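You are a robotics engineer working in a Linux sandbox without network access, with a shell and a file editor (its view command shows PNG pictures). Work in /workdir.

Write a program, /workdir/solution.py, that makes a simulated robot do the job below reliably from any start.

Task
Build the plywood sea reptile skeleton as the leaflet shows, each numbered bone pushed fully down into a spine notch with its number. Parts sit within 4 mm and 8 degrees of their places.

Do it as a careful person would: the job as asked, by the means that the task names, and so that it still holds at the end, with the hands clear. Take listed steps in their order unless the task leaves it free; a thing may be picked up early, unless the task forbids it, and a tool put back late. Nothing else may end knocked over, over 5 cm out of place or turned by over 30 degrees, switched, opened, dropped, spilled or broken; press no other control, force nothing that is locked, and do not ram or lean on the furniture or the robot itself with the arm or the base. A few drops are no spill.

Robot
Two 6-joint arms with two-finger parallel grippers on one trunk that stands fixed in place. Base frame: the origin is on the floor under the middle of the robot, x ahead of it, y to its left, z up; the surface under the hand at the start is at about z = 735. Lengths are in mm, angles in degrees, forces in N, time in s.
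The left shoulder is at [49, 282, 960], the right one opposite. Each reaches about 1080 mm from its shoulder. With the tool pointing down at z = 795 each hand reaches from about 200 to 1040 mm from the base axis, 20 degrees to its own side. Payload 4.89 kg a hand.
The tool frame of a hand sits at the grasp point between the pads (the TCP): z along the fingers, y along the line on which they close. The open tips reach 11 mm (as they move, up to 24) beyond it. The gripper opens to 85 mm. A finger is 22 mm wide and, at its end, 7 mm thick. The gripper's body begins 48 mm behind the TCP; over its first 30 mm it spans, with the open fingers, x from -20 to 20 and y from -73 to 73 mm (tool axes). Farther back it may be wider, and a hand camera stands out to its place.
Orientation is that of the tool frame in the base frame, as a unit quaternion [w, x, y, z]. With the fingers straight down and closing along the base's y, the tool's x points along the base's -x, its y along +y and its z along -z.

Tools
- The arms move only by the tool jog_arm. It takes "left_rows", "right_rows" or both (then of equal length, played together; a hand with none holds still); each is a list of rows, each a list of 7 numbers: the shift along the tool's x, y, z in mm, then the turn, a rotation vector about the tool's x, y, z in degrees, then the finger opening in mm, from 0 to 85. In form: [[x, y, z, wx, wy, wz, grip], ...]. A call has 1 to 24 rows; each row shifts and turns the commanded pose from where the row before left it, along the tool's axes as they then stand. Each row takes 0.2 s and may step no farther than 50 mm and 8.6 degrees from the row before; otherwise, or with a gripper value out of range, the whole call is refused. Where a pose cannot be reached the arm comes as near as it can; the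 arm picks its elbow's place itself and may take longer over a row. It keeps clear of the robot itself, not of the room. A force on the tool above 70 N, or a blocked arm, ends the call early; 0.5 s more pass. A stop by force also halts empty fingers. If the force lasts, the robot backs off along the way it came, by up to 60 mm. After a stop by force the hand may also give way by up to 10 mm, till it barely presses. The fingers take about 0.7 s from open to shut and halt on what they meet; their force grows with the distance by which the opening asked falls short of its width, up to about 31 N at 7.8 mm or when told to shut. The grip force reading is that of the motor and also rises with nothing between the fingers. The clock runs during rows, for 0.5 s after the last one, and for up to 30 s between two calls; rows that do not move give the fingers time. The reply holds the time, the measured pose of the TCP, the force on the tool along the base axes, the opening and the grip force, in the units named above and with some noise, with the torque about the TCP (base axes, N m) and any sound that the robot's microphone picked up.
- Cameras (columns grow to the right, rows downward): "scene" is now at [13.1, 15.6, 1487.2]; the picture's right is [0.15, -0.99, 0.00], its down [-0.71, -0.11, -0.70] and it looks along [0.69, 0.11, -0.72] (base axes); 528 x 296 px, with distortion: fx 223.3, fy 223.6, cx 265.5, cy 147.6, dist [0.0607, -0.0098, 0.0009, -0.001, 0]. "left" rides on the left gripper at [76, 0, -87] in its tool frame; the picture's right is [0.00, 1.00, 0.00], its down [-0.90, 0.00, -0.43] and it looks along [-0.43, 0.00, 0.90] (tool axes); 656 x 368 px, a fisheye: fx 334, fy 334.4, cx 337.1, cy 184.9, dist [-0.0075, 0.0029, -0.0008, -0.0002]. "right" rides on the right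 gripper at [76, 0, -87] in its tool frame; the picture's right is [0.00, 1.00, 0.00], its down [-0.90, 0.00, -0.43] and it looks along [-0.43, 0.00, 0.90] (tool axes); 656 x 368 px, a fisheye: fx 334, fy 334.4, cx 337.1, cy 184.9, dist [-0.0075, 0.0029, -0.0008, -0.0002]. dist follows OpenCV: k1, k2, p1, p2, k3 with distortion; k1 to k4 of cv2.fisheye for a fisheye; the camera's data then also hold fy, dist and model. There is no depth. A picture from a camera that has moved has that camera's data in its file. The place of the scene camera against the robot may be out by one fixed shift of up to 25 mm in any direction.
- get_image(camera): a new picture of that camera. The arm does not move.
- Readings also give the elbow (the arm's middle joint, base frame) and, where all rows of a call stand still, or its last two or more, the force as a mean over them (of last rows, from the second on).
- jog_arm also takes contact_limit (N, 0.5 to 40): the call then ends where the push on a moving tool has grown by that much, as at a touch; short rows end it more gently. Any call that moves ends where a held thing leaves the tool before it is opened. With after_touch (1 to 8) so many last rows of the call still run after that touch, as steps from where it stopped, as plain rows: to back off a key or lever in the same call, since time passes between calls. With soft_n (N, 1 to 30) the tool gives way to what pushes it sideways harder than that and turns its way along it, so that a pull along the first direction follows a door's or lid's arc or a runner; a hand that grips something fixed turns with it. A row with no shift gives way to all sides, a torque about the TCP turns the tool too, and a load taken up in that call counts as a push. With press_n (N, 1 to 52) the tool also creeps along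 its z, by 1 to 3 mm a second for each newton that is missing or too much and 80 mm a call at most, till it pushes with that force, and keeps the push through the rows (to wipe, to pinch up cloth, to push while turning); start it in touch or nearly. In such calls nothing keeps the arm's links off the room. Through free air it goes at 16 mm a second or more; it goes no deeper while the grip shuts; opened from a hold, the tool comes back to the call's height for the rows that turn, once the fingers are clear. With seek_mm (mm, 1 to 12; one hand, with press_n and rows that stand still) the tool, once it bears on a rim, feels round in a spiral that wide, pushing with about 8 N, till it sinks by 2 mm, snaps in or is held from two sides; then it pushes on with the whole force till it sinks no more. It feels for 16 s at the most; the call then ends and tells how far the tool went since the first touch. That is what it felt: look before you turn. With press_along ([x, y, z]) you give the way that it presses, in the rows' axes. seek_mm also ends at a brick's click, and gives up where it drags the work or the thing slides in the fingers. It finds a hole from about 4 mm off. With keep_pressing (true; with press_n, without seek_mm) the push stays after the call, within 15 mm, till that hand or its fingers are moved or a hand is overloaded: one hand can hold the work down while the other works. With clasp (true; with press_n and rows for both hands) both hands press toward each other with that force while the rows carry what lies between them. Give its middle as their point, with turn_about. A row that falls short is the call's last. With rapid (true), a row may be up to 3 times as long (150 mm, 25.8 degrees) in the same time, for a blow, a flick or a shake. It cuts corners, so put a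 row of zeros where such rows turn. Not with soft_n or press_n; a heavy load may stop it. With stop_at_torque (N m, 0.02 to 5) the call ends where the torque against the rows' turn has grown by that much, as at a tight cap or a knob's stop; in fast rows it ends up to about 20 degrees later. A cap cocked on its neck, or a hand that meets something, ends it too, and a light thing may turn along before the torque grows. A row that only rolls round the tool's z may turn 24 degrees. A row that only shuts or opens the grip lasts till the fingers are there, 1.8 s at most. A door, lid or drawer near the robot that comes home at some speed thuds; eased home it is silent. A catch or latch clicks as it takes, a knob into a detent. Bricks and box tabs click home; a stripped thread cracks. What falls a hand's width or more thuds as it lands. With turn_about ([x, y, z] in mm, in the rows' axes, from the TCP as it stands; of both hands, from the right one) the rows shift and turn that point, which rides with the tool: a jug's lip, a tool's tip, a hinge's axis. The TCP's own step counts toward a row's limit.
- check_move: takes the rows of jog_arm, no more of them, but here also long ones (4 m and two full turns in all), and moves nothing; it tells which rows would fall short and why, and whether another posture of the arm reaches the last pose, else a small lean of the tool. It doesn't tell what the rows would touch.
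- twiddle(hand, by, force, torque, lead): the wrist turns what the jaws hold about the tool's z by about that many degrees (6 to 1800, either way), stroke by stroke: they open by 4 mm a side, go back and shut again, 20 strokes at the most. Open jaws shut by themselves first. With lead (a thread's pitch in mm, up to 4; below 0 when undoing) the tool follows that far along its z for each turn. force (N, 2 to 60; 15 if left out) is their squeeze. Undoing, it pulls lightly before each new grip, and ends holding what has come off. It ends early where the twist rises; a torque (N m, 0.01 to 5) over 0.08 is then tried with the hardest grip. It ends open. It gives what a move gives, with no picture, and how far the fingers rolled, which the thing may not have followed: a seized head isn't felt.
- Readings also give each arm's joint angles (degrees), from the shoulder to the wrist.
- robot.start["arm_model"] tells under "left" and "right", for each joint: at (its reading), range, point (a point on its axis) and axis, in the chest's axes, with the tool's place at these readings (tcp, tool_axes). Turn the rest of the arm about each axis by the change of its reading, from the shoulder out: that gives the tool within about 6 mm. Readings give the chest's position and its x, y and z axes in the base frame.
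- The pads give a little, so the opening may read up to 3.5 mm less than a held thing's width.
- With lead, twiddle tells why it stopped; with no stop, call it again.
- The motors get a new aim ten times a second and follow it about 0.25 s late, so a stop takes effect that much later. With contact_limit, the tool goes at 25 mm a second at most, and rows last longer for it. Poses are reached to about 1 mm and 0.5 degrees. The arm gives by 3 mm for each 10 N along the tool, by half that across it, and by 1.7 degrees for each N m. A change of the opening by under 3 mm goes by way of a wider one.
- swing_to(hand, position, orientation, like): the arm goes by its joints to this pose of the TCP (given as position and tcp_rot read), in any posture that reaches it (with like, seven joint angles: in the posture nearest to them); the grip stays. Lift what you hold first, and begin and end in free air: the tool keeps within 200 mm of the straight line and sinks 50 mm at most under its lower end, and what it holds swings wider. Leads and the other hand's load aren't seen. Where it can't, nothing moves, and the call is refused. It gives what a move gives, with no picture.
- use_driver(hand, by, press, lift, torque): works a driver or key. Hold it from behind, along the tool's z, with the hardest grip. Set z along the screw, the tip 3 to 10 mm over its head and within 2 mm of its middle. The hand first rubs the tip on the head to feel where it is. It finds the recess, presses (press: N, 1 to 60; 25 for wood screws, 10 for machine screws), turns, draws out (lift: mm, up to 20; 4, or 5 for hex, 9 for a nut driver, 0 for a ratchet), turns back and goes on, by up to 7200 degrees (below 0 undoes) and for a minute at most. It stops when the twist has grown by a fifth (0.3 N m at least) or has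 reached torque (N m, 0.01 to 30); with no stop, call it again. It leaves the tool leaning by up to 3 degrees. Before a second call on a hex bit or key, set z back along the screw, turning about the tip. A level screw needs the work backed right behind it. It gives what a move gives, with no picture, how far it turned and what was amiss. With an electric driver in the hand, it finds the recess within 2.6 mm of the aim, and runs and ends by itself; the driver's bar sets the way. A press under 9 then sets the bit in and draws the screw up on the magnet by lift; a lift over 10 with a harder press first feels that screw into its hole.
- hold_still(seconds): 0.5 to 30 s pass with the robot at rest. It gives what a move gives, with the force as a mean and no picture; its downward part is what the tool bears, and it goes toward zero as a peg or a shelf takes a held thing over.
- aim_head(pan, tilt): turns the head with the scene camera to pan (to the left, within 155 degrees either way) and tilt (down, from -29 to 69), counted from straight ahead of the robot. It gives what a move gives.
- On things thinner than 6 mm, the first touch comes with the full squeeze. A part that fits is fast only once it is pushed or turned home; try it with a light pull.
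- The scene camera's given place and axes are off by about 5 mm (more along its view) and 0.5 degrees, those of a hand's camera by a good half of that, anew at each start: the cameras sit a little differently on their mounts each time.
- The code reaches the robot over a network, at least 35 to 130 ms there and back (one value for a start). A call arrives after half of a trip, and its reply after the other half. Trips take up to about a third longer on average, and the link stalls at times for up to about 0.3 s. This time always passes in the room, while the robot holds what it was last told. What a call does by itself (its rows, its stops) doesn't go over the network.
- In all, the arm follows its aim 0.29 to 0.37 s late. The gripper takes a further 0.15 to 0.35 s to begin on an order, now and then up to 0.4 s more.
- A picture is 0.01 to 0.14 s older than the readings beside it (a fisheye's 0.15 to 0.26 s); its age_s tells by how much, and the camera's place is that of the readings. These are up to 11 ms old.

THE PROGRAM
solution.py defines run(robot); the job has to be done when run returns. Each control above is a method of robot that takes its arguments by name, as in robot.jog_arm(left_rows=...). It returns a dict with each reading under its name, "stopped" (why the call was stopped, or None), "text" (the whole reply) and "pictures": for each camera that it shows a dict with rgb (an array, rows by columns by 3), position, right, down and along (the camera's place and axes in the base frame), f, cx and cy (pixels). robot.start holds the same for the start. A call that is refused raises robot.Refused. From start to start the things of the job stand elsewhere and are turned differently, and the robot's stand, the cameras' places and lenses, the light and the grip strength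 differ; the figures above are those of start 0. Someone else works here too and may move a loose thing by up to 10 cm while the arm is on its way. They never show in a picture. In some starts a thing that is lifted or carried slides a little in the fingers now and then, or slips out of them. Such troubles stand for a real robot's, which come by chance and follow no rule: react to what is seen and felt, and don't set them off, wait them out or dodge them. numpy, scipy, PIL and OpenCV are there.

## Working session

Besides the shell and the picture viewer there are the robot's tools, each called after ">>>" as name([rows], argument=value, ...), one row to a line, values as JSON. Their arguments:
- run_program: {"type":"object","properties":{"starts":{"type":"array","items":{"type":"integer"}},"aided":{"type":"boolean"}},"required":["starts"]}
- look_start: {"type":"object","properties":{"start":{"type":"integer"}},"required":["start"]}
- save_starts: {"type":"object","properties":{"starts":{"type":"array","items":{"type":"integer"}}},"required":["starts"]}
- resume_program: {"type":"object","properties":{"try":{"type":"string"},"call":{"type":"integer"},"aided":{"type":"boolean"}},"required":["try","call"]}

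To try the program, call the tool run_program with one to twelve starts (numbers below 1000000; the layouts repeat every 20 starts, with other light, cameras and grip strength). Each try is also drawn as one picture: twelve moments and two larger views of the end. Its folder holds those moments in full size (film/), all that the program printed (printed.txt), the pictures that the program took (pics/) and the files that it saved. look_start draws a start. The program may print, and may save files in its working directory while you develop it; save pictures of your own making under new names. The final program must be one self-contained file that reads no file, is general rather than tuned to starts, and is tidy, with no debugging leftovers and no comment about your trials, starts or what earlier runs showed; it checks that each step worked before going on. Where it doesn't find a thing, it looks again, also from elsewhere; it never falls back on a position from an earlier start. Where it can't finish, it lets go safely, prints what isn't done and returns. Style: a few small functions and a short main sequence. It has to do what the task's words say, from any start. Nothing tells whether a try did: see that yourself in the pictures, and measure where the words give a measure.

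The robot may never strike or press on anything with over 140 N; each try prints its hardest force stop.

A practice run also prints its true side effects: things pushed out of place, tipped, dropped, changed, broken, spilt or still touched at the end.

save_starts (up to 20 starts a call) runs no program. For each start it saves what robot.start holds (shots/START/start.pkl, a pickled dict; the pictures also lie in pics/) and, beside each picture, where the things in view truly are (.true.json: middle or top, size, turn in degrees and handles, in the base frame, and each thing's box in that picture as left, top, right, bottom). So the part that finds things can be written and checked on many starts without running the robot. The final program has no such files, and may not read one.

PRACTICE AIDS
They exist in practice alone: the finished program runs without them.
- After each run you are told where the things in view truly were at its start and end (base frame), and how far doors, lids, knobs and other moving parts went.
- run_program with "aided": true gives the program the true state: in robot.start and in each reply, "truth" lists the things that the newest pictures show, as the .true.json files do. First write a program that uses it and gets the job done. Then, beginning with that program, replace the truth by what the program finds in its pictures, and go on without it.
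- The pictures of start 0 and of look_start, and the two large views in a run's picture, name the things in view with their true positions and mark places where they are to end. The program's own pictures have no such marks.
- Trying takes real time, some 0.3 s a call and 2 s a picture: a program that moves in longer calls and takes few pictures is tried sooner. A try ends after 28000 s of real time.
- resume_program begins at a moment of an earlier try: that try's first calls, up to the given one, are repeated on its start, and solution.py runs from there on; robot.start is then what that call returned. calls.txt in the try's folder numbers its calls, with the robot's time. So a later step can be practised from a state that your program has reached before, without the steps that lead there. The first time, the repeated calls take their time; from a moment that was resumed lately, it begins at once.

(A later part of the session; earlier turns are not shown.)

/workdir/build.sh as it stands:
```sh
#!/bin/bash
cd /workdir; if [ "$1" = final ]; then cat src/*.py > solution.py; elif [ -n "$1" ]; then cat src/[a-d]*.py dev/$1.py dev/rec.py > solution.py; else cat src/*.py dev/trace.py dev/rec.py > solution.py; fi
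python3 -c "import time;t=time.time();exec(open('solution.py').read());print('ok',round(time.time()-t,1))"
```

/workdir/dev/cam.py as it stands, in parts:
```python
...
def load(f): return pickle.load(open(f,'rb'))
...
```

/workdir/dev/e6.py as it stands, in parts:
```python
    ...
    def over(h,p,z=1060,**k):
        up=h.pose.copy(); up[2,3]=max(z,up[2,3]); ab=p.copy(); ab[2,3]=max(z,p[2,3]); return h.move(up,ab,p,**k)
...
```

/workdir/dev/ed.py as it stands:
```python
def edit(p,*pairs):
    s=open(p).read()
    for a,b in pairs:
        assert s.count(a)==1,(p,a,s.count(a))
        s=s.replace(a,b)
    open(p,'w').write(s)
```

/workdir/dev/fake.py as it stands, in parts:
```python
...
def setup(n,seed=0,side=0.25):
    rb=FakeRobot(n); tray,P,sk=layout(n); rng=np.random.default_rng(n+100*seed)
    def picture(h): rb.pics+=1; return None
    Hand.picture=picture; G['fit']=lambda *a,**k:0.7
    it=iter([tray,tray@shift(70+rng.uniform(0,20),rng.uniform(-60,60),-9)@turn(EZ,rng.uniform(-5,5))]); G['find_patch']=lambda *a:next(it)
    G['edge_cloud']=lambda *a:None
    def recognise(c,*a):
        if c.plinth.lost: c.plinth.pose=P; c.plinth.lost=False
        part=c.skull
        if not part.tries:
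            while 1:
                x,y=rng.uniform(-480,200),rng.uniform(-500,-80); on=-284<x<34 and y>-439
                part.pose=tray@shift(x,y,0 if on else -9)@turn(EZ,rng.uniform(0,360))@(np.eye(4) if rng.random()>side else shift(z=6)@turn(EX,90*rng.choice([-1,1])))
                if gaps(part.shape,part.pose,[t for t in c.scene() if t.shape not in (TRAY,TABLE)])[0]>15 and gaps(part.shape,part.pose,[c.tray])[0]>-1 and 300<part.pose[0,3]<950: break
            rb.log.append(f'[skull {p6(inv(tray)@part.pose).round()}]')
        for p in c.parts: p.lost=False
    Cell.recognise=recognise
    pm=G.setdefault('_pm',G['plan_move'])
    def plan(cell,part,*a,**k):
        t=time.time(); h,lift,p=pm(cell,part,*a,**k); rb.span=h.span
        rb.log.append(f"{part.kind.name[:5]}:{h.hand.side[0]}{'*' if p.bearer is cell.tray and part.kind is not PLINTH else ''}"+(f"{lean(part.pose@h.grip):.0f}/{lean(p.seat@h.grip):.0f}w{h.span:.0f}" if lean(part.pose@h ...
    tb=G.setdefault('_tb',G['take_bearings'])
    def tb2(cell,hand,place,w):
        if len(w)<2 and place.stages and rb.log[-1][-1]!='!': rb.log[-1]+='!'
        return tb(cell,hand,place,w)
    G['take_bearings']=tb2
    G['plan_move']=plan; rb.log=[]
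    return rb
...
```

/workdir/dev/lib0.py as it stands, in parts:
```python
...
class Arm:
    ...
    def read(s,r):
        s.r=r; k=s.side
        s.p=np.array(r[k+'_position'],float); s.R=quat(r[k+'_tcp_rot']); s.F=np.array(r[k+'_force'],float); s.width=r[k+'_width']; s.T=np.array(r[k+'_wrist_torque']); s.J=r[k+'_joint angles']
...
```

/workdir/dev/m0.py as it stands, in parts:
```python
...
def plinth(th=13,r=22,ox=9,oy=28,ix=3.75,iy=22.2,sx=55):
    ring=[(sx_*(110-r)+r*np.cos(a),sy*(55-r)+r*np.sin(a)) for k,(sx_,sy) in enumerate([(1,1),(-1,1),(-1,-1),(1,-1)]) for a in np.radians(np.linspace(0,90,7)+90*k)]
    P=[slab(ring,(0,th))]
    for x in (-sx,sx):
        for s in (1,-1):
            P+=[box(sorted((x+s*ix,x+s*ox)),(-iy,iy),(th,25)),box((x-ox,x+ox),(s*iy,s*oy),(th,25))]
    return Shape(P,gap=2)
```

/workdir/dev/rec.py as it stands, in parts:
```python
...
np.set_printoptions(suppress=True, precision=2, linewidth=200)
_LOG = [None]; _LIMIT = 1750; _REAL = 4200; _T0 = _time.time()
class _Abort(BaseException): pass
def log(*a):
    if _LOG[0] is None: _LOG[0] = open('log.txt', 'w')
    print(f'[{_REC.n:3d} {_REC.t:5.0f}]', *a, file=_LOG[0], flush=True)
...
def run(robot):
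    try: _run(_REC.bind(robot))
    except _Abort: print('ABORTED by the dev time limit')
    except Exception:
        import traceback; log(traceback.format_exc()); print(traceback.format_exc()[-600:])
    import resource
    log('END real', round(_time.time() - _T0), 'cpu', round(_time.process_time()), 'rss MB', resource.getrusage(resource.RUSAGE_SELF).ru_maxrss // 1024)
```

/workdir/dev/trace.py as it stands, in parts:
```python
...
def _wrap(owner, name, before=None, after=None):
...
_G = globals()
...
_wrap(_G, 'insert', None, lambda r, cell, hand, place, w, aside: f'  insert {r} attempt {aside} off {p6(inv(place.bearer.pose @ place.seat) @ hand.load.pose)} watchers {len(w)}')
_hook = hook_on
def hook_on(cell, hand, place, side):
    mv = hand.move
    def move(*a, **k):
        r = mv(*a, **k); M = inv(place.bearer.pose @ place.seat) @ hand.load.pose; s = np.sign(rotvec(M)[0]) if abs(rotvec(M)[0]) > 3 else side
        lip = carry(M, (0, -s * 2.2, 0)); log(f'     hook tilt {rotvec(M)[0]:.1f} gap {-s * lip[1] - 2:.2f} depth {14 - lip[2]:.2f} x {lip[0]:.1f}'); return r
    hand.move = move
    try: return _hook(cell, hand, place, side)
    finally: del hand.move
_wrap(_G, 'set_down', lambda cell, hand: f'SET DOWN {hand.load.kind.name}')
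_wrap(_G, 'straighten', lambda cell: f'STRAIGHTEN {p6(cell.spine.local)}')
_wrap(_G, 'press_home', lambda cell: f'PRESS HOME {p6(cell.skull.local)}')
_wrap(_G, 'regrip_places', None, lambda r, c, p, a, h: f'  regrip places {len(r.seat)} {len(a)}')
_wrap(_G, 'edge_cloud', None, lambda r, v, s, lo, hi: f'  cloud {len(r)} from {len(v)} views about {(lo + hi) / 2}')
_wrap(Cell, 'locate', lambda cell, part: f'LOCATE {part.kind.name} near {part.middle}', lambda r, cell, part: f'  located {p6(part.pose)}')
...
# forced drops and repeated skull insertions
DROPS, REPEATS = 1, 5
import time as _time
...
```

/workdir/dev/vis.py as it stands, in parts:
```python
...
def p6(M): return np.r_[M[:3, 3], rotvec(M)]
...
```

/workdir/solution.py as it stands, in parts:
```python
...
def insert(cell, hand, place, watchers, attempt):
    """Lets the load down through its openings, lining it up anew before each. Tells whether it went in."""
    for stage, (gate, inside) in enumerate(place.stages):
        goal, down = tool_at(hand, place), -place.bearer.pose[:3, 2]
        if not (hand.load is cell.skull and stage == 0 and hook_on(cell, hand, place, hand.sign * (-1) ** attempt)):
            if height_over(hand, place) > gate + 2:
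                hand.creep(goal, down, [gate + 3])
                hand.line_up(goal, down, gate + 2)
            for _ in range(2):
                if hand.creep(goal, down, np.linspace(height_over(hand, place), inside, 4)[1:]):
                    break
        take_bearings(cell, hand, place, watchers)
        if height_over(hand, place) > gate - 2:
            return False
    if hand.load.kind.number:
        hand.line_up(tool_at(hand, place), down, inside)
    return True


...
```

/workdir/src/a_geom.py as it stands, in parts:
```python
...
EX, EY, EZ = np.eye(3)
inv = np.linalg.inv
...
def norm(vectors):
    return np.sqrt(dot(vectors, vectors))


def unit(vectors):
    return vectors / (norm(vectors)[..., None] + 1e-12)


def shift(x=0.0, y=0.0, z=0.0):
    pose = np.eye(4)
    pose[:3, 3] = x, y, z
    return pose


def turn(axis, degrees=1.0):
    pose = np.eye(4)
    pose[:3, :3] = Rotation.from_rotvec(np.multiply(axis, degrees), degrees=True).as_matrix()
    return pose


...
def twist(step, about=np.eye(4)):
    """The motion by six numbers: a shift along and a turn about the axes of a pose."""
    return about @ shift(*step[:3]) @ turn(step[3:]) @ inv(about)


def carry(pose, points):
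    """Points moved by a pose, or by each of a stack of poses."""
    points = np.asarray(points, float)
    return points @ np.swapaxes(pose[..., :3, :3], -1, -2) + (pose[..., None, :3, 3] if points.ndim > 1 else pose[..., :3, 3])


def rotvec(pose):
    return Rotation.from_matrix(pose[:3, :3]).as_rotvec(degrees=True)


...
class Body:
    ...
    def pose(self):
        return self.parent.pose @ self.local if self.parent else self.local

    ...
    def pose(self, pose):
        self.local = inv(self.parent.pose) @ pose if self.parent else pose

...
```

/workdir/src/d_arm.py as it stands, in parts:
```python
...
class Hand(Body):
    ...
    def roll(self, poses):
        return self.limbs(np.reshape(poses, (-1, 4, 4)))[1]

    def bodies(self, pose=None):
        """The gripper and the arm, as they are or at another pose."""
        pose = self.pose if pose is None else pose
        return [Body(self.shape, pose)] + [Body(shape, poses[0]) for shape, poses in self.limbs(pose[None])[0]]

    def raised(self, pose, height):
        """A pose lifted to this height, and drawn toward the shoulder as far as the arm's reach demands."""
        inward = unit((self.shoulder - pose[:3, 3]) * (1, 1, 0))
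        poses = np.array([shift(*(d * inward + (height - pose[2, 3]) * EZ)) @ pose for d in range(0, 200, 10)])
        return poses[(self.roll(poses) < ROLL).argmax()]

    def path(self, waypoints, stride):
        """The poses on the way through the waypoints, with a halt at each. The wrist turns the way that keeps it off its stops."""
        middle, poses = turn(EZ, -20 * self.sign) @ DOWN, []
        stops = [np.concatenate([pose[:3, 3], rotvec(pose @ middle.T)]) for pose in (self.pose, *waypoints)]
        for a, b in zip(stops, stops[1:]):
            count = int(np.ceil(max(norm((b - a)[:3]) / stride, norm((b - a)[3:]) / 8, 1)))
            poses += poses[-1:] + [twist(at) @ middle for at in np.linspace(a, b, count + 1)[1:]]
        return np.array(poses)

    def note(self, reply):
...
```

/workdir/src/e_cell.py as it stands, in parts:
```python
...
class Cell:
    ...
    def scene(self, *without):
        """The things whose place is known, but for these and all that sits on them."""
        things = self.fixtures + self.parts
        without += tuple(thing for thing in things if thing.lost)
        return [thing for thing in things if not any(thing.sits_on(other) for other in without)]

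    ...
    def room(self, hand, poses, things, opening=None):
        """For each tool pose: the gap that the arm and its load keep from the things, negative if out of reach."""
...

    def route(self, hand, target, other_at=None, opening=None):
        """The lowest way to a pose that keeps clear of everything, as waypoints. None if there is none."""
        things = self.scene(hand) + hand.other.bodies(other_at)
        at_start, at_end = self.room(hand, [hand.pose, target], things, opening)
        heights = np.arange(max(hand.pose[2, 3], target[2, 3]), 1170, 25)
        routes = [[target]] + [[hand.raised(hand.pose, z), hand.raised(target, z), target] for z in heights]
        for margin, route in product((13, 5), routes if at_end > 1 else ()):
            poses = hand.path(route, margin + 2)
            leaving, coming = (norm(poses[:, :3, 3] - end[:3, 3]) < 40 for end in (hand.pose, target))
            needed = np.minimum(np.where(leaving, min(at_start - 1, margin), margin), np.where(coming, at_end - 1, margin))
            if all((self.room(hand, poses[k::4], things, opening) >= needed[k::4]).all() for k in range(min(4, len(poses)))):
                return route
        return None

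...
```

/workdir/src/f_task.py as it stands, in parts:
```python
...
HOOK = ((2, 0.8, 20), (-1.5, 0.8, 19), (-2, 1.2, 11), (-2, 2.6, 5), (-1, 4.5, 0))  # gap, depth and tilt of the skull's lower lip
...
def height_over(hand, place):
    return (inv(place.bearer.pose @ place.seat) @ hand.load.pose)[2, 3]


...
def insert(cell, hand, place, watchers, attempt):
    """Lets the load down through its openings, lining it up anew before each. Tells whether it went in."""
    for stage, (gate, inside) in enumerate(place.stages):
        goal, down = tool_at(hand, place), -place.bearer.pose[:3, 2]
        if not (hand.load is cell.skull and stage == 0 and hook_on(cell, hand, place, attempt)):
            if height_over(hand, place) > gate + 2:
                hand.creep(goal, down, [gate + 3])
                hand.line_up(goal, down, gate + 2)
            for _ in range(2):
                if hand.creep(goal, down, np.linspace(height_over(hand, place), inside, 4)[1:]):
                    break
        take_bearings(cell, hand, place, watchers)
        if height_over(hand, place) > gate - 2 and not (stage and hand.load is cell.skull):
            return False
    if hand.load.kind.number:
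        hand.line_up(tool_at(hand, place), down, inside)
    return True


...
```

```bash
cd /workdir; python3 - <<'E'
import sys; sys.path.insert(0,'dev')
from ed import edit
edit('src/f_task.py',
('''        if height_over(hand, place) > gate - 2 and not (stage and hand.load is cell.skull):
            return False
''','''        if height_over(hand, place) > gate - 2:
            return stage > 0 and hand.load is cell.skull
'''),
('''lining it up anew before each. Tells whether it went in."""''','''lining it up anew before each. Tells whether it went in.
    A skull that binds on its tab counts as in: drawing it off could pull the model over."""'''))
s=open('dev/trace.py').read()
a=s.index('_hook = hook_on'); b=s.index("_wrap(_G, 'set_down'")
s=s[:a]+'''_hook = hook_on
_VAR = [HOOK, ((2, 0.6, 15), (-1.5, 0.6, 14), (-2, 1.2, 9), (-2, 2.6, 4), (-1, 4.5, 0)),
        ((2, 1.0, 24), (-1.5, 1.0, 22), (-2.5, 0.8, 12), (-2.5, 2.6, 6), (-1, 4.5, 0)),
        ((2, 0.8, 20), (-2.5, 0.8, 13), (-3, 3, 6), (-1, 4.5, 0))]
_vk = [0]
def hook_on(cell, hand, place, attempt):
    mv = hand.move; v = _vk[0] // 2 % len(_VAR) if _vk[0] < REPEATS else 0; _G['HOOK'] = _VAR[v]; _vk[0] += 1
    def move(*a, **k):
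        r = mv(*a, **k); M = inv(place.bearer.pose @ place.seat) @ hand.load.pose; s = np.sign(rotvec(M)[0])
        lip = carry(M, (0, -s * 2.2, 0)); log(f'     hook v{v} tilt {rotvec(M)[0]:.1f} gap {-s * lip[1] - 2:.2f} depth {14 - lip[2]:.2f} x {lip[0]:.1f} yaw {rotvec(M)[2]:.1f}'); return r
    hand.move = move
    try: return _hook(cell, hand, place, attempt)
    finally: del hand.move
'''+s[b:]
s=s.replace('DROPS, REPEATS = 1, 5','DROPS, REPEATS = 1, 16')
open('dev/trace.py','w').write(s)
edit('dev/rec.py',('_LIMIT = 1750','_LIMIT = 1900'))
edit('dev/fake.py',("it=iter([tray,tray@shift(70+rng.uniform(0,20),rng.uniform(-60,60),-9)@turn(EZ,rng.uniform(-5,5))])","Lf=tray@shift(55+rng.uniform(0,30),rng.uniform(-70,70),0)@turn(EZ,rng.uniform(-3,3)); it=iter([tray,Lf,Lf])"))
E
T=570 ./py dev/fake.py 8 2 5 12 19
```

```text
The skeleton is built.
8 [skull [-354. -419.   -9.    0.    0.  -67.]] plint:l stand:l stand:l spine:l rib 5:r rib 5:r rib 6:r rib 3:r rib 3:l rib 4:r rib 4:r flipp:l flipp:l tail :r*(4s) tail :l tail :l neck :r neck :l neck :l skull:r sim 692 pics 200 calls 569 cpu 32
Trouble: the left hand finds no clear way
Trouble: the left hand finds no clear way
Trouble: the left hand finds no clear way
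Trouble: the left hand finds no clear way
Trouble: the left hand finds no clear way
Trouble: the left hand finds no clear way
Trouble: the left hand finds no clear way
Trouble: the left hand finds no clear way
Not in place: skull
2 [skull [-417. -248.   -3.   65.  -75.  -75.]] plint:l stand:l stand:l spine:r rib 5:r rib 5:r rib 6:r rib 3:r rib 3:l rib 4:r rib 4:r flipp:l flipp:l tail :r tail :l neck :r neck :l neck :l skull:r*(34s) skull:l*60/30w64(6s) skull:l*60/30w64(4s) skull:l*60/30w64(5s) skull:l*60/30w64(5s) skull:l*60/30w64(5s) skull:l*60/30w64(5s) skull:l*45/45w64(11s) skull:l*60/30w64(4s) sim 1143 pics 316 calls 893 cpu 173
The skeleton is built.
5 [skull [-286. -477.   -9.    0.    0.  138.]] plint:r stand:l stand:l spine:r rib 5:r rib 5:r rib 6:r rib 3:r rib 3:l rib 4:r rib 4:r flipp:l flipp:l tail :r tail :l neck :r neck :l neck :l skull:r sim 656 pics 188 calls 547 cpu 25
The skeleton is built.
12 [skull [-358. -353.   -9.    0.    0.   83.]] plint:r stand:l stand:l spine:r rib 5:r rib 5:r rib 6:r rib 3:r rib 3:l rib 4:r rib 4:r flipp:l flipp:l tail :r tail :l neck :r neck :l neck :l skull:r sim 668 pics 188 calls 549 cpu 26
The skeleton is built.
19 [skull [ 144. -480.   -9.    0.    0.   32.]] plint:l stand:l stand:l spine:l rib 5:r rib 5:r rib 6:r rib 3:r rib 3:l rib 4:r rib 4:r flipp:l flipp:l tail :r tail :l neck :r neck :l neck :l skull:r sim 663 pics 188 calls 547 cpu 25
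```

```bash
cd /workdir; cat > dev/t48.py <<'E'
import fake; from fake import *
import traceback
rb=setup(2,0,0.25)
tr=Cell.travel
def travel(c,hand,target,then=()):
    try: return tr(c,hand,target,then)
    except Trouble:
        print([f.name for f in traceback.extract_stack()[-4:-1]],hand.side,'from',p6(hand.pose),'to',p6(target),'load',hand.load, 'other',p6(hand.other.pose),'open',hand.opening)
        things=c.scene(hand)+hand.other.bodies()
        print(c.room(hand,[hand.pose,target],things),'skull',p6(inv(c.tray.pose)@c.skull.pose),p6(c.tray.pose), rb.log[-2:])
        for z in np.arange(max(hand.pose[2,3],target[2,3]),1170,50):
            P=hand.path([hand.raised(hand.pose,z),hand.raised(target,z),target],7); r=c.room(hand,P,things); k=r.argmin()
            print(round(z),len(P),k,r.min(),p6(P[k]),hand.roll(P[k]),[round(float(c.room(hand,P[k],[t])[0])) for t in things if c.room(hand,P[k],[t])[0]<10][:4])
        sys.exit()
Cell.travel=travel
run(rb)
E
./py dev/t48.py
```

```text
['take_step', 'move_part', 'put'] left from [662.   168.67 779.85 -90.73 -90.73 -52.38] to [662.   187.85 774.33 110.4  110.4  -29.58] load <vis.Part object at 0x7fd4158eb610> other [ 400. -520. 1080.   -0. -180.   -0.] open 0
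[7.33 9.67] skull [-85.5 143.   22.   90.    0.    0. ] [737.  44. 744.   0.   0.   0.] ['skull:r*(35s)', 'skull:l*60/30w64(6s)']
780 16 5 -13.980622291564941 [ 662.    175.06  779.85 -106.94 -113.72  -29.61] [63.24] [9, -14]
830 30 4 -14.765921812437103 [662.   168.67 811.1  -90.73 -90.73 -52.38] [44.14] [-15]
880 45 4 -13.632172584533691 [662.   168.67 813.18 -90.73 -90.73 -52.38] [44.14] [-14]
930 59 4 -13.531396865844727 [662.   168.67 813.94 -90.73 -90.73 -52.38] [44.14] [-14]
980 73 4 -13.431397438049316 [662.   168.67 814.33 -90.73 -90.73 -52.38] [44.14] [-13]
1030 87 4 -13.431397438049316 [662.   168.67 814.57 -90.73 -90.73 -52.38] [44.14] [-13]
1080 101 4 -13.382172584533691 [662.   168.67 814.73 -90.73 -90.73 -52.38] [44.14] [-13]
1130 115 4 -13.382172584533691 [662.   168.67 814.85 -90.73 -90.73 -52.38] [44.14] [-13]
```

```bash
cd /workdir; python3 - <<'E'
import sys; sys.path.insert(0,'dev')
from ed import edit
edit('src/e_cell.py',
('''    def route(self, hand, target, other_at=None, opening=None):
''','''    def outlet(self, hand, pose, opening):
        """The pose, this one or one near it, from which the hand can rise without catching under anything."""
        away = unit((pose[:3, 3] - self.plinth.middle) * (1, 1, 0))
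        for out in (pose, shift(*60 * away) @ pose, pose @ shift(z=-80), shift(*130 * away) @ pose):
            if self.room(hand, [hand.raised(out, out[2, 3] + z) for z in range(20, 150, 20)], self.scene(hand), opening).min() > 5:
                return out
        return pose

    def route(self, hand, target, other_at=None, opening=None):
'''),
('''        heights = np.arange(max(hand.pose[2, 3], target[2, 3]), 1170, 25)
        routes = [[target]] + [[hand.raised(hand.pose, z), hand.raised(target, z), target] for z in heights]
        for margin, route in product((13, 5), routes if at_end > 1 else ()):
            poses = hand.path(route, margin + 2)
''','''        if at_end <= 1:
            return None
        first, last = (self.outlet(hand, pose, opening) for pose in (hand.pose, target))
        heights = np.arange(max(first[2, 3], last[2, 3]), 1170, 25)
        routes = [[target]] + [[first, hand.raised(first, z), hand.raised(last, z), last, target] for z in heights]
        for margin, route in product((13, 5), routes):
            poses = hand.path(route, margin + 2)
'''))
edit('src/d_arm.py',
('''            count = int(np.ceil(max(norm((b - a)[:3]) / stride, norm((b - a)[3:]) / 8, 1)))
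            poses += poses[-1:] + [twist(at) @ middle for at in np.linspace(a, b, count + 1)[1:]]
        return np.array(poses)
''','''            count = int(np.ceil(max(norm((b - a)[:3]) / stride, norm((b - a)[3:]) / 8) - 1e-6))
            poses += poses[-1:] * (count > 0) + [twist(at) @ middle for at in np.linspace(a, b, count + 1)[1:]]
        return np.array(poses or [self.pose])
'''))
E
T=570 ./py dev/fake.py 2; SEED=1 SIDE=0.8 T=450 ./py dev/fake.py 0 1 3 4 
```

```text
Trouble: the left hand finds no clear way
The skeleton is built.
2 [skull [-417. -248.   -3.   65.  -75.  -75.]] plint:l stand:l stand:l spine:r rib 5:r rib 5:r rib 6:r rib 3:r rib 3:l rib 4:r rib 4:r flipp:l flipp:l tail :r tail :l neck :r neck :l neck :l skull:r*(34s) skull:l*60/30w64(6s) skull:l*60/30w64(4s) skull:l sim 781 pics 213 calls 639 cpu 91
The skeleton is built.
0 [skull [-451.  -91.   -3.   34. -107. -107.]] plint:l stand:l stand:l spine:l rib 5:r rib 5:r rib 6:r rib 3:r rib 3:l rib 4:r rib 4:r flipp:l flipp:l tail :r tail :l neck :r neck :l neck :l skull:l*30/60w64(4s) skull:l sim 703 pics 198 calls 580 cpu 39
The skeleton is built.
1 [skull [  91. -397.   -9.   -0.   -0. -156.]] plint:l stand:l stand:l spine:l rib 5:r rib 5:r rib 6:r rib 3:r rib 3:l rib 4:r rib 4:r flipp:l flipp:l tail :r tail :l neck :r neck :l neck :l skull:r*(4s) skull:l sim 696 pics 194 calls 574 cpu 36
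The skeleton is built.
3 [skull [-442. -113.   -3.  -48.   95.  -95.]] plint:l stand:l stand:l spine:r rib 5:r rib 5:r rib 6:r rib 3:r rib 3:l rib 4:r rib 4:r flipp:l flipp:l tail :r tail :l neck :r neck :l neck :l skull:r*60/30w64(6s) skull:l sim 686 pics 194 calls 566 cpu 38
The skeleton is built.
4 [skull [-395. -342.   -3.  -70.   68.  -68.]] plint:l stand:l stand:l spine:l rib 5:r rib 5:r rib 6:r rib 3:r rib 3:l rib 4:r rib 4:r flipp:l flipp:l tail :r tail :l neck :r neck :l neck :l skull:r*(37s) skull:l*60/30w64(4s) skull:l sim 718 pics 206 calls 592 cpu 73
```

```bash
cd /workdir; python3 - <<'E'
import sys; sys.path.insert(0,'dev')
from ed import edit
edit('dev/t48.py',("        for z in np.arange(max(hand.pose[2,3],target[2,3]),1170,50):\n            P=hand.path([hand.raised(hand.pose,z),hand.raised(target,z),target],7)",
"        f,l=(c.outlet(hand,p,None) for p in (hand.pose,target)); print(p6(f),p6(l))\n        for z in np.arange(max(f[2,3],l[2,3]),1170,50):\n            P=hand.path([f,hand.raised(f,z),hand.raised(l,z),l,target],7)"))
E
./py dev/t48.py
```

```text
['take_step', 'move_part', 'put'] left from [662.   168.67 779.85 -90.73 -90.73 -52.38] to [662.   187.85 774.33 110.4  110.4  -29.58] load <vis.Part object at 0x7f2d6156b610> other [ 400. -520. 1080.   -0. -180.   -0.] open 0
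[7.33 9.67] skull [-85.5 143.   22.   90.    0.    0. ] [737.  44. 744.   0.   0.   0.] ['skull:r*(34s)', 'skull:l*60/30w64(6s)']
[706.38 209.05 779.85 -90.73 -90.73 -52.38] [662.   187.85 774.33 110.4  110.4  -29.58]
780 24 3 2.8552898408237937 [681.72 186.62 779.85 -90.73 -90.73 -52.38] [46.53] [3]
830 40 3 2.8552898408237937 [681.72 186.62 779.85 -90.73 -90.73 -52.38] [46.53] [3]
880 55 3 2.8552898408237937 [681.72 186.62 779.85 -90.73 -90.73 -52.38] [46.53] [3]
930 69 3 2.8552898408237937 [681.72 186.62 779.85 -90.73 -90.73 -52.38] [46.53] [3]
980 83 3 2.8552898408237937 [681.72 186.62 779.85 -90.73 -90.73 -52.38] [46.53] [3]
1030 97 3 2.8552898408237937 [681.72 186.62 779.85 -90.73 -90.73 -52.38] [46.53] [3]
1080 111 3 2.8552898408237937 [681.72 186.62 779.85 -90.73 -90.73 -52.38] [46.53] [3]
1130 125 3 2.8552898408237937 [681.72 186.62 779.85 -90.73 -90.73 -52.38] [46.53] [3]
```

```bash
cd /workdir; python3 - <<'E'
import sys; sys.path.insert(0,'dev')
from ed import edit
edit('src/e_cell.py',
('''            if self.room(hand, [hand.raised(out, out[2, 3] + z) for z in range(20, 150, 20)], self.scene(hand), opening).min() > 5:
''','''            way = [*np.linspace(pose, out, 5)[1:] * (out is not pose), *(hand.raised(out, out[2, 3] + z) for z in range(20, 150, 20))]
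            if self.room(hand, way, self.scene(hand), opening).min() > 5:
'''.replace("*np.linspace(pose, out, 5)[1:] * (out is not pose)","*np.linspace(pose, out, 5)[5 if out is pose else 1:]")))
E
T=570 ./py dev/fake.py 2; ./build.sh
```

```text
The skeleton is built.
2 [skull [-417. -248.   -3.   65.  -75.  -75.]] plint:l stand:l stand:l spine:r rib 5:r rib 5:r rib 6:r rib 3:r rib 3:l rib 4:r rib 4:r flipp:l flipp:l tail :r tail :l neck :r neck :l neck :l skull:r*(34s) skull:l*60/30w64(6s) skull:l sim 722 pics 196 calls 595 cpu 76
ok 0.8
```

>>> run_program(starts=[40,44,46,48,50,53,55], aided=true)

```text
start 40: the program ran to its end; ended at 1932 s after 1352 calls; force stops 0; side effects: none; picture: runs/017_start40/film.png
truly, at the start (base frame, mm): dark plinth middle [687.0, 156.0, 756.0], turned -97.0 degrees; forked stand middle [854.0, 381.0, 795.0], turned -90.0 degrees; forked stand middle [854.0, 466.0, 795.0], turned -90.0 degrees; long spine middle [853.0, 87.0, 788.0], turned -90.0 degrees; neck bone middle [602.0, -218.0, 765.0], turned -90.0 degrees; neck bone middle [604.0, 467.0, 765.0], turned -90.0 degrees; neck bone middle [664.0, 372.0, 765.0], turned -90.0 degrees; flipper pair middle [789.0, 422.0, 778.0], turned -90.0 degrees; flipper pair middle [724.0, 422.0, 778.0], turned -90.0 degrees; smallest rib middle [662.0, -308.0, 775.0], turned -90.0 degrees; smallest rib middle [664.0, 467.0, 775.0], turned -90.0 degrees; small rib middle [727.0, -208.0, 779.0], turned -90.0 degrees; small rib middle [792.0, -303.0, 779.0], turned -90.0 degrees; large rib middle [727.0, -303.0, 784.0], turned -90.0 degrees; large rib middle [852.0, -199.0, 784.0], turned -90.0 degrees; largest rib middle [792.0, -194.0, 788.0], turned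 -90.0 degrees
truly, at the end (base frame, mm): dark plinth middle [640.0, 81.0, 756.0], turned -90.0 degrees; forked stand middle [639.0, 26.0, 808.0], turned 180.0 degrees; forked stand middle [640.0, 136.0, 808.0], turned 180.0 degrees; long spine middle [640.0, 87.0, 888.0], turned -90.0 degrees; neck bone middle [640.0, 221.0, 896.0], turned 0.0 degrees; neck bone middle [640.0, 245.0, 906.0], turned 180.0 degrees; neck bone middle [640.0, 197.0, 885.0], turned 180.0 degrees; flipper pair middle [640.0, 171.0, 865.0], turned 180.0 degrees; flipper pair middle [640.0, -9.0, 859.0], turned 180.0 degrees; smallest rib middle [640.0, 147.0, 865.0], turned 0.0 degrees; smallest rib middle [640.0, 15.0, 864.0], turned 179.0 degrees; small rib middle [640.0, 125.0, 862.0], turned -1.0 degrees; small rib middle [639.0, 37.0, 861.0], turned 1.0 degrees; large rib middle [640.0, 103.0, 858.0], turned 0.0 degrees; large rib middle [640.0, 59.0, 858.0], turned -1.0 degrees; largest rib middle [640.0, 81.0, 854.0], turned 0.0 degrees
Trouble: the rib 5 slipped out of the right hand
Trouble: the tail bone slipped out of the left hand
Trouble: no hand can get at the tail bone
Trouble: no hand can get at the tail bone
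Trouble: no hand can get at the tail bone
Trouble: no hand can get at the tail bone
Trouble: the neck bone slipped out of the right hand
Trouble: the skull slipped out of the left hand
Trouble: no hand can get at the tail bone
Trouble: no hand can get at the tail bone
ABORTED by the dev time limit

start 44: the program ran to its end; ended at 1399 s after 1138 calls; force stops 0; side effects: none; picture: runs/017_start44/film.png
truly, at the start (base frame, mm): dark plinth middle [623.0, 137.0, 756.0], turned -143.0 degrees; forked stand middle [903.0, 315.0, 795.0], turned -90.0 degrees; forked stand middle [904.0, 400.0, 795.0], turned -90.0 degrees; long spine middle [901.0, 21.0, 788.0], turned -90.0 degrees; neck bone middle [649.0, -283.0, 765.0], turned -90.0 degrees; neck bone middle [654.0, 402.0, 765.0], turned -90.0 degrees; neck bone middle [713.0, 307.0, 765.0], turned -90.0 degrees; flipper pair middle [838.0, 356.0, 778.0], turned -90.0 degrees; flipper pair middle [773.0, 356.0, 778.0], turned -90.0 degrees; smallest rib middle [708.0, -373.0, 775.0], turned -90.0 degrees; smallest rib middle [714.0, 402.0, 775.0], turned -90.0 degrees; small rib middle [774.0, -274.0, 779.0], turned -90.0 degrees; small rib middle [838.0, -369.0, 779.0], turned -90.0 degrees; large rib middle [774.0, -369.0, 784.0], turned -90.0 degrees; large rib middle [899.0, -265.0, 784.0], turned -90.0 degrees; largest rib middle [839.0, -259.0, 788.0], turned -90.0 degrees
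truly, at the end (base frame, mm): dark plinth middle [688.0, 17.0, 756.0], turned -91.0 degrees; forked stand middle [688.0, -38.0, 808.0], turned 179.0 degrees; forked stand middle [689.0, 72.0, 808.0], turned 180.0 degrees; long spine middle [689.0, 23.0, 888.0], turned -91.0 degrees; neck bone middle [690.0, 133.0, 885.0], turned -1.0 degrees; neck bone middle [691.0, 181.0, 906.0], turned 179.0 degrees; neck bone middle [691.0, 157.0, 896.0], turned 179.0 degrees; flipper pair middle [690.0, 107.0, 865.0], turned 179.0 degrees; flipper pair middle [688.0, -73.0, 859.0], turned 179.0 degrees; smallest rib middle [689.0, 83.0, 865.0], turned -1.0 degrees; smallest rib middle [688.0, -49.0, 864.0], turned 179.0 degrees; small rib middle [689.0, 61.0, 862.0], turned 0.0 degrees; small rib middle [688.0, -27.0, 861.0], turned 0.0 degrees; large rib middle [688.0, -5.0, 858.0], turned -1.0 degrees; large rib middle [689.0, 39.0, 858.0], turned -1.0 degrees; largest rib middle [689.0, 17.0, 854.0], turned -1.0 degrees
Trouble: the flipper pair slipped out of the left hand
The skeleton is built.

start 46: the program ran to its end; ended at 1533 s after 1133 calls; force stops 0; side effects: none; picture: runs/017_start46/film.png
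truly, at the start (base frame, mm): dark plinth middle [475.0, 132.0, 756.0], turned 131.0 degrees; forked stand middle [745.0, 376.0, 795.0], turned -95.0 degrees; forked stand middle [752.0, 461.0, 795.0], turned -95.0 degrees; long spine middle [721.0, 83.0, 788.0], turned -95.0 degrees; neck bone middle [446.0, -201.0, 765.0], turned -95.0 degrees; neck bone middle [503.0, 482.0, 765.0], turned -95.0 degrees; neck bone middle [555.0, 382.0, 765.0], turned -95.0 degrees; flipper pair middle [684.0, 422.0, 778.0], turned -95.0 degrees; flipper pair middle [619.0, 427.0, 778.0], turned -95.0 degrees; smallest rib middle [498.0, -295.0, 775.0], turned -95.0 degrees; smallest rib middle [563.0, 477.0, 775.0], turned -95.0 degrees; small rib middle [571.0, -201.0, 779.0], turned -95.0 degrees; small rib middle [628.0, -301.0, 779.0], turned -95.0 degrees; large rib middle [563.0, -296.0, 784.0], turned -95.0 degrees; large rib middle [697.0, -202.0, 784.0], turned -95.0 degrees; largest rib middle [637.0, -192.0, 788.0], turned -95.0 degrees
truly, at the end (base frame, mm): dark plinth middle [509.0, 95.0, 756.0], turned 85.0 degrees; forked stand middle [504.0, 40.0, 808.0], turned 175.0 degrees; forked stand middle [513.0, 149.0, 808.0], turned 175.0 degrees; long spine middle [509.0, 101.0, 888.0], turned -95.0 degrees; neck bone middle [518.0, 210.0, 885.0], turned -4.0 degrees; neck bone middle [522.0, 258.0, 906.0], turned -5.0 degrees; neck bone middle [520.0, 234.0, 896.0], turned 175.0 degrees; flipper pair middle [516.0, 185.0, 865.0], turned 175.0 degrees; flipper pair middle [501.0, 5.0, 859.0], turned 175.0 degrees; smallest rib middle [514.0, 160.0, 865.0], turned -5.0 degrees; smallest rib middle [503.0, 29.0, 864.0], turned 175.0 degrees; small rib middle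 [512.0, 139.0, 862.0], turned -5.0 degrees; small rib middle [505.0, 51.0, 861.0], turned -5.0 degrees; large rib middle [507.0, 73.0, 858.0], turned -4.0 degrees; large rib middle [511.0, 117.0, 858.0], turned -5.0 degrees; largest rib middle [509.0, 95.0, 854.0], turned -5.0 degrees
Trouble: the stand slipped out of the left hand
Trouble: the tail bone slipped out of the right hand
The skeleton is built.

start 48: the program ran to its end; ended at 1488 s after 1188 calls; force stops 0; side effects: none; picture: runs/017_start48/film.png
truly, at the start (base frame, mm): dark plinth middle [678.0, 174.0, 756.0], turned -103.0 degrees; forked stand middle [905.0, 400.0, 795.0], turned -90.0 degrees; forked stand middle [905.0, 485.0, 795.0], turned -90.0 degrees; long spine middle [905.0, 106.0, 788.0], turned -90.0 degrees; neck bone middle [655.0, -200.0, 765.0], turned -90.0 degrees; neck bone middle [655.0, 485.0, 765.0], turned -90.0 degrees; neck bone middle [715.0, 390.0, 765.0], turned -90.0 degrees; flipper pair middle [840.0, 440.0, 778.0], turned -90.0 degrees; flipper pair middle [775.0, 440.0, 778.0], turned -90.0 degrees; smallest rib middle [715.0, -290.0, 775.0], turned -90.0 degrees; smallest rib middle [715.0, 485.0, 775.0], turned -90.0 degrees; small rib middle [780.0, -190.0, 779.0], turned -90.0 degrees; small rib middle [845.0, -285.0, 779.0], turned -90.0 degrees; large rib middle [780.0, -285.0, 784.0], turned -90.0 degrees; large rib middle [905.0, -180.0, 784.0], turned -90.0 degrees; largest rib middle [845.0, -175.0, 788.0], turned -90.0 degrees
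truly, at the end (base frame, mm): dark plinth middle [693.0, 100.0, 756.0], turned -90.0 degrees; forked stand middle [692.0, 45.0, 808.0], turned 180.0 degrees; forked stand middle [693.0, 155.0, 808.0], turned 180.0 degrees; long spine middle [693.0, 94.0, 888.0], turned 90.0 degrees; neck bone middle [692.0, -16.0, 885.0], turned 0.0 degrees; neck bone middle [691.0, -64.0, 906.0], turned 180.0 degrees; neck bone middle [691.0, -40.0, 896.0], turned 179.0 degrees; flipper pair middle [693.0, 190.0, 859.0], turned 180.0 degrees; flipper pair middle [692.0, 10.0, 865.0], turned 180.0 degrees; smallest rib middle [693.0, 166.0, 864.0], turned -1.0 degrees; smallest rib middle [692.0, 34.0, 865.0], turned 179.0 degrees; small rib middle [693.0, 144.0, 861.0], turned -1.0 degrees; small rib middle [692.0, 56.0, 862.0], turned 1.0 degrees; large rib middle [692.0, 78.0, 858.0], turned -1.0 degrees; large rib middle [693.0, 122.0, 858.0], turned -1.0 degrees; largest rib middle [693.0, 100.0, 854.0], turned -1.0 degrees
Trouble: the tail bone slipped out of the right hand
The skeleton is built.

start 50: the program ran to its end; ended at 1380 s after 1153 calls; force stops 0; side effects: none; picture: runs/017_start50/film.png
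truly, at the start (base frame, mm): dark plinth middle [471.0, 121.0, 755.0], turned 127.0 degrees; forked stand middle [782.0, 377.0, 795.0], turned -89.0 degrees; forked stand middle [782.0, 462.0, 795.0], turned -89.0 degrees; long spine middle [785.0, 83.0, 788.0], turned -89.0 degrees; neck bone middle [538.0, -225.0, 765.0], turned -89.0 degrees; neck bone middle [532.0, 460.0, 765.0], turned -89.0 degrees; neck bone middle [592.0, 365.0, 765.0], turned -89.0 degrees; flipper pair middle [717.0, 417.0, 778.0], turned -89.0 degrees; flipper pair middle [652.0, 416.0, 778.0], turned -89.0 degrees; smallest rib middle [599.0, -315.0, 775.0], turned -89.0 degrees; smallest rib middle [592.0, 460.0, 775.0], turned -89.0 degrees; small rib middle [663.0, -214.0, 779.0], turned -89.0 degrees; small rib middle [729.0, -308.0, 779.0], turned -89.0 degrees; large rib middle [664.0, -309.0, 784.0], turned -89.0 degrees; large rib middle [788.0, -203.0, 784.0], turned -89.0 degrees; largest rib middle [728.0, -198.0, 788.0], turned -89.0 degrees
truly, at the end (base frame, mm): dark plinth middle [573.0, 75.0, 756.0], turned 90.0 degrees; forked stand middle [573.0, 20.0, 808.0], turned -180.0 degrees; forked stand middle [573.0, 130.0, 808.0], turned -180.0 degrees; long spine middle [573.0, 81.0, 888.0], turned -90.0 degrees; neck bone middle [572.0, 191.0, 885.0], turned 2.0 degrees; neck bone middle [572.0, 239.0, 906.0], turned -180.0 degrees; neck bone middle [572.0, 215.0, 896.0], turned -180.0 degrees; flipper pair middle [573.0, 165.0, 865.0], turned -180.0 degrees; flipper pair middle [574.0, -15.0, 859.0], turned -180.0 degrees; smallest rib middle [574.0, 9.0, 864.0], turned 0.0 degrees; smallest rib middle [573.0, 141.0, 865.0], turned -179.0 degrees; small rib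 middle [573.0, 119.0, 862.0], turned 0.0 degrees; small rib middle [573.0, 31.0, 861.0], turned 0.0 degrees; large rib middle [573.0, 53.0, 858.0], turned 1.0 degrees; large rib middle [573.0, 97.0, 858.0], turned 0.0 degrees; largest rib middle [573.0, 75.0, 854.0], turned 0.0 degrees
Trouble: the rib 3 slipped out of the right hand
The skeleton is built.

start 53: the program ran to its end; ended at 1903 s after 1412 calls; force stops 0; side effects: none; picture: runs/017_start53/film.png
truly, at the start (base frame, mm): dark plinth middle [682.0, -52.0, 756.0], turned -161.0 degrees; forked stand middle [849.0, 305.0, 795.0], turned -90.0 degrees; forked stand middle [849.0, 390.0, 795.0], turned -90.0 degrees; long spine middle [848.0, 11.0, 788.0], turned -90.0 degrees; neck bone middle [596.0, -294.0, 765.0], turned -90.0 degrees; neck bone middle [599.0, 391.0, 765.0], turned -90.0 degrees; neck bone middle [659.0, 296.0, 765.0], turned -90.0 degrees; flipper pair middle [784.0, 345.0, 778.0], turned -90.0 degrees; flipper pair middle [719.0, 345.0, 778.0], turned -90.0 degrees; smallest rib middle [656.0, -384.0, 775.0], turned -90.0 degrees; smallest rib middle [659.0, 391.0, 775.0], turned -90.0 degrees; small rib middle [721.0, -285.0, 779.0], turned -90.0 degrees; small rib middle [786.0, -380.0, 779.0], turned -90.0 degrees; large rib middle [721.0, -380.0, 784.0], turned -90.0 degrees; large rib middle [846.0, -275.0, 784.0], turned -90.0 degrees; largest rib middle [786.0, -270.0, 788.0], turned -90.0 degrees
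truly, at the end (base frame, mm): dark plinth middle [636.0, 6.0, 756.0], turned -90.0 degrees; forked stand middle [636.0, -49.0, 808.0], turned 180.0 degrees; forked stand middle [636.0, 61.0, 808.0], turned 180.0 degrees; long spine middle [636.0, 12.0, 888.0], turned -90.0 degrees; neck bone middle [637.0, 122.0, 885.0], turned -1.0 degrees; neck bone middle [637.0, 170.0, 906.0], turned -179.0 degrees; neck bone middle [637.0, 146.0, 896.0], turned 180.0 degrees; flipper pair middle [636.0, -84.0, 859.0], turned -180.0 degrees; flipper pair middle [724.0, 309.0, 757.0], turned -157.0 degrees; smallest rib middle [636.0, 72.0, 865.0], turned 0.0 degrees; smallest rib middle [636.0, -60.0, 864.0], turned 180.0 degrees; small rib middle [636.0, 50.0, 862.0], turned 0.0 degrees; small rib middle [636.0, -38.0, 861.0], turned -1.0 degrees; large rib middle [636.0, -16.0, 858.0], turned 0.0 degrees; large rib middle [636.0, 28.0, 858.0], turned 0.0 degrees; largest rib middle [636.0, 6.0, 854.0], turned 0.0 degrees
Trouble: the rib 6 slipped out of the right hand
Trouble: the rib 3 slipped out of the right hand
Trouble: the flipper pair slipped out of the left hand
Trouble: no hand can get at the flipper pair
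Trouble: no hand can get at the flipper pair
Trouble: no hand can get at the flipper pair
Trouble: no hand can get at the flipper pair
Trouble: the flipper pair slipped out of the left hand
Trouble: the flipper pair slipped out of the left hand
ABORTED by the dev time limit

start 55: the program ran to its end; ended at 1629 s after 1207 calls; force stops 0; side effects: none; picture: runs/017_start55/film.png
truly, at the start (base frame, mm): dark plinth middle [470.0, -38.0, 754.0], turned 166.0 degrees; forked stand middle [795.0, 231.0, 795.0], turned -90.0 degrees; forked stand middle [795.0, 316.0, 795.0], turned -90.0 degrees; long spine middle [798.0, -63.0, 788.0], turned -90.0 degrees; neck bone middle [550.0, -371.0, 765.0], turned -90.0 degrees; neck bone middle [545.0, 314.0, 765.0], turned -90.0 degrees; neck bone middle [605.0, 219.0, 765.0], turned -90.0 degrees; flipper pair middle [730.0, 270.0, 778.0], turned -90.0 degrees; flipper pair middle [665.0, 270.0, 778.0], turned -90.0 degrees; smallest rib middle [611.0, -461.0, 775.0], turned -90.0 degrees; smallest rib middle [605.0, 314.0, 775.0], turned -90.0 degrees; small rib middle [675.0, -360.0, 779.0], turned -90.0 degrees; small rib middle [741.0, -455.0, 779.0], turned -90.0 degrees; large rib middle [676.0, -455.0, 784.0], turned -90.0 degrees; large rib middle [800.0, -349.0, 784.0], turned -90.0 degrees; largest rib middle [740.0, -345.0, 788.0], turned -90.0 degrees
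truly, at the end (base frame, mm): dark plinth middle [586.0, -71.0, 756.0], turned 91.0 degrees; forked stand middle [586.0, -126.0, 808.0], turned -179.0 degrees; forked stand middle [585.0, -16.0, 808.0], turned -179.0 degrees; long spine middle [586.0, -65.0, 888.0], turned -89.0 degrees; neck bone middle [585.0, 45.0, 885.0], turned 2.0 degrees; neck bone middle [584.0, 93.0, 906.0], turned 180.0 degrees; neck bone middle [584.0, 69.0, 896.0], turned -180.0 degrees; flipper pair middle [585.0, 19.0, 865.0], turned -180.0 degrees; flipper pair middle [586.0, -161.0, 859.0], turned -179.0 degrees; smallest rib middle [585.0, -5.0, 865.0], turned 0.0 degrees; smallest rib middle [586.0, -137.0, 864.0], turned -179.0 degrees; small rib middle [585.0, -27.0, 862.0], turned 0.0 degrees; small rib middle [586.0, -115.0, 861.0], turned 1.0 degrees; large rib middle [586.0, -93.0, 858.0], turned 1.0 degrees; large rib middle [586.0, -49.0, 858.0], turned 0.0 degrees; largest rib middle [586.0, -71.0, 854.0], turned 1.0 degrees
Trouble: the tail bone slipped out of the left hand
Trouble: no hand can get at the tail bone
Trouble: no hand can get at the tail bone
Trouble: no hand can get at the tail bone
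Trouble: no hand can get at the tail bone
Trouble: no hand can get at the tail bone
Trouble: no hand can get at the tail bone
Trouble: no hand can get at the tail bone
Trouble: no hand can get at the tail bone
Not in place: tail bone
```

```bash
cd /workdir
cat > dev/t39.py <<'E'
import re,sys,glob,collections
T=collections.defaultdict(list)
for d in sys.argv[1:]:
    rows=[]; out=[]
    for l in open(d+'/log.txt'):
        m=re.search(r'hook v(\d) tilt (\S+) gap (\S+) depth (\S+) x (\S+) yaw (\S+)',l)
        if m: rows.append([float(x) for x in m.groups()])
        m=re.search(r'insert (\w+) attempt (\d+) off \[(.*?)\]',l)
        if m and rows:
            r=rows[-2]; ok=m[1]=='True'; T[int(r[0])].append(ok)
            out.append(f"v{r[0]:.0f}{'+' if r[1]>0 else '-'}{m[1][0]} {r[2]:.1f}/{r[3]:.1f}"+('' if ok else f' y{float(m[3].split()[1]):.1f}')); rows=[]
    print(d[-7:],'; '.join(out))
print({k:(sum(v),len(v)) for k,v in T.items()})
E
python3 dev/t39.py runs/017*; tail -qn1 runs/017*/log.txt
```

```text
start40 v0+F 2.2/1.0 y-0.1; v0-F 1.8/0.9 y-2.0; v1+T 1.8/0.7; v1-F 2.1/0.8 y-2.6; v2+T 2.3/1.1; v2-T 1.2/1.4; v3+T 1.6/0.6; v3-F 2.3/1.0 y-1.8; v0+F 2.4/0.5 y0.8; v0-T 2.3/0.5; v1+F 1.6/0.7 y0.8; v1-F 1.8/0.8 y-2.3; v2+T 1.6/0.9; v2-F 2.2/0.8 y-1.4; v3+T 2.0/1.1; v3-T 1.7/0.5; v0+T 2.0/1.2
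start44 v0+T 2.8/0.8; v0-F 2.2/0.9 y-1.9; v1+T 2.1/0.2; v1-T 2.5/0.5; v2+T 2.2/0.7; v2-T 2.7/1.7; v3+F 1.7/0.8 y1.5; v3-F 2.0/1.0 y-0.2; v0+F 2.3/0.9 y0.6; v0-T 2.4/1.0; v1+F 1.8/-0.9 y0.3; v1-T 1.1/0.6; v2+F 1.8/0.9 y1.4; v2-T 1.7/0.7; v3+F 2.4/1.1 y2.1; v3-T 2.5/0.6; v0+T 1.7/0.8
start46 v0+T 1.7/0.7; v0-F 1.8/1.1 y-0.4; v1+T 2.2/0.9; v1-F 2.3/1.0 y-1.0; v2+T 1.9/1.0; v2-T 1.8/0.9; v3+T 1.6/0.9; v3-T 2.0/0.5; v0+F 2.0/0.6 y-0.3; v0-T 1.4/0.6; v1+T 2.0/0.9; v1-T 2.1/0.3; v2+T 1.9/0.9; v2-F 2.1/0.9 y-1.8; v3+F 2.4/1.0 y-1.7; v3-T 2.4/0.6; v0+T 1.9/0.9
start48 v0-F 2.2/0.8 y-0.9; v0+T 1.9/0.8; v1-T 2.6/0.8; v1+T 1.5/0.6; v2-F 1.7/0.9 y-0.5; v2+T 1.8/0.9; v3-T 2.0/0.4; v3+T 2.0/0.6; v0-T 1.9/0.9; v0+T 2.2/1.2; v1-F 2.5/0.9 y-0.5; v1+T 2.0/0.5; v2-T 2.0/1.2; v2+T 2.2/0.6; v3-F 1.9/1.2 y0.5; v3+F 1.7/1.2 y-0.9; v0-T 1.9/1.1
start50 v0+F 2.5/0.5 y2.5; v0-T 1.4/1.0; v1+T 2.1/0.1; v1-F 1.9/1.5 y-0.6; v2+T 1.5/1.3; v2-T 1.7/0.9; v3+F 1.3/0.6 y0.7; v3-T 1.9/0.4; v0+F 1.4/1.2 y1.8; v0-F 1.9/1.0 y-1.1; v1+T 2.2/0.4; v1-T 1.9/0.5; v2+F 1.9/0.1 y0.8; v2-F 1.1/0.3 y-1.4; v3+F 1.8/0.6 y2.8; v3-F 2.4/0.5 y-1.7; v0+T 1.6/0.7
start53 v0+F 1.9/1.1 y1.0; v0-F 1.5/0.7 y-2.1; v1+F 1.7/0.5 y0.4; v1-T 2.4/0.6; v2+F 2.2/1.4 y0.6; v2-T 1.4/0.9; v3+T 2.1/0.6; v3-F 1.5/1.0 y-0.9; v0+T 1.6/0.4; v0-F 2.2/0.5 y-1.2; v1+T 2.4/0.8; v1-F 1.7/0.2 y-1.6; v2+F 2.1/0.8 y2.7; v2-F 2.6/1.0 y-2.7; v3+F 2.4/1.5 y2.5; v3-F 2.2/0.5 y-1.9; v0+F 2.4/0.8 y1.9; v0-F 1.6/0.8 y-1.7; v0+F 2.1/0.4 y3.2; v0-T 1.6/0.4
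start55 v0+T 2.4/0.3; v0-T 2.3/0.8; v1+F 2.3/1.2 y2.6; v1-T 1.9/0.6; v2+F 1.6/0.9 y2.0; v2-T 1.8/1.3; v3+F 1.7/0.4 y0.5; v3-F 2.3/0.8 y-0.4; v0+T 2.2/1.1; v0-F 2.2/0.1 y0.9; v1+T 1.4/0.8; v1-F 2.7/1.6 y-0.8; v2+T 1.6/0.9; v2-T 1.4/0.7; v3+T 2.2/0.6; v3-F 2.2/1.1 y-2.2; v0+T 1.6/0.8
{0: (20, 38), 1: (17, 28), 2: (18, 28), 3: (12, 28)}
[1352  1932] END real 3385 cpu 533 rss MB 667
[1138  1399] END real 2471 cpu 193 rss MB 601
[1133  1533] END real 2463 cpu 204 rss MB 541
[1188  1488] END real 2535 cpu 221 rss MB 593
[1153  1380] END real 2345 cpu 187 rss MB 526
[1412  1902] END real 3376 cpu 477 rss MB 610
[1207  1629] END real 2730 cpu 360 rss MB 541
```

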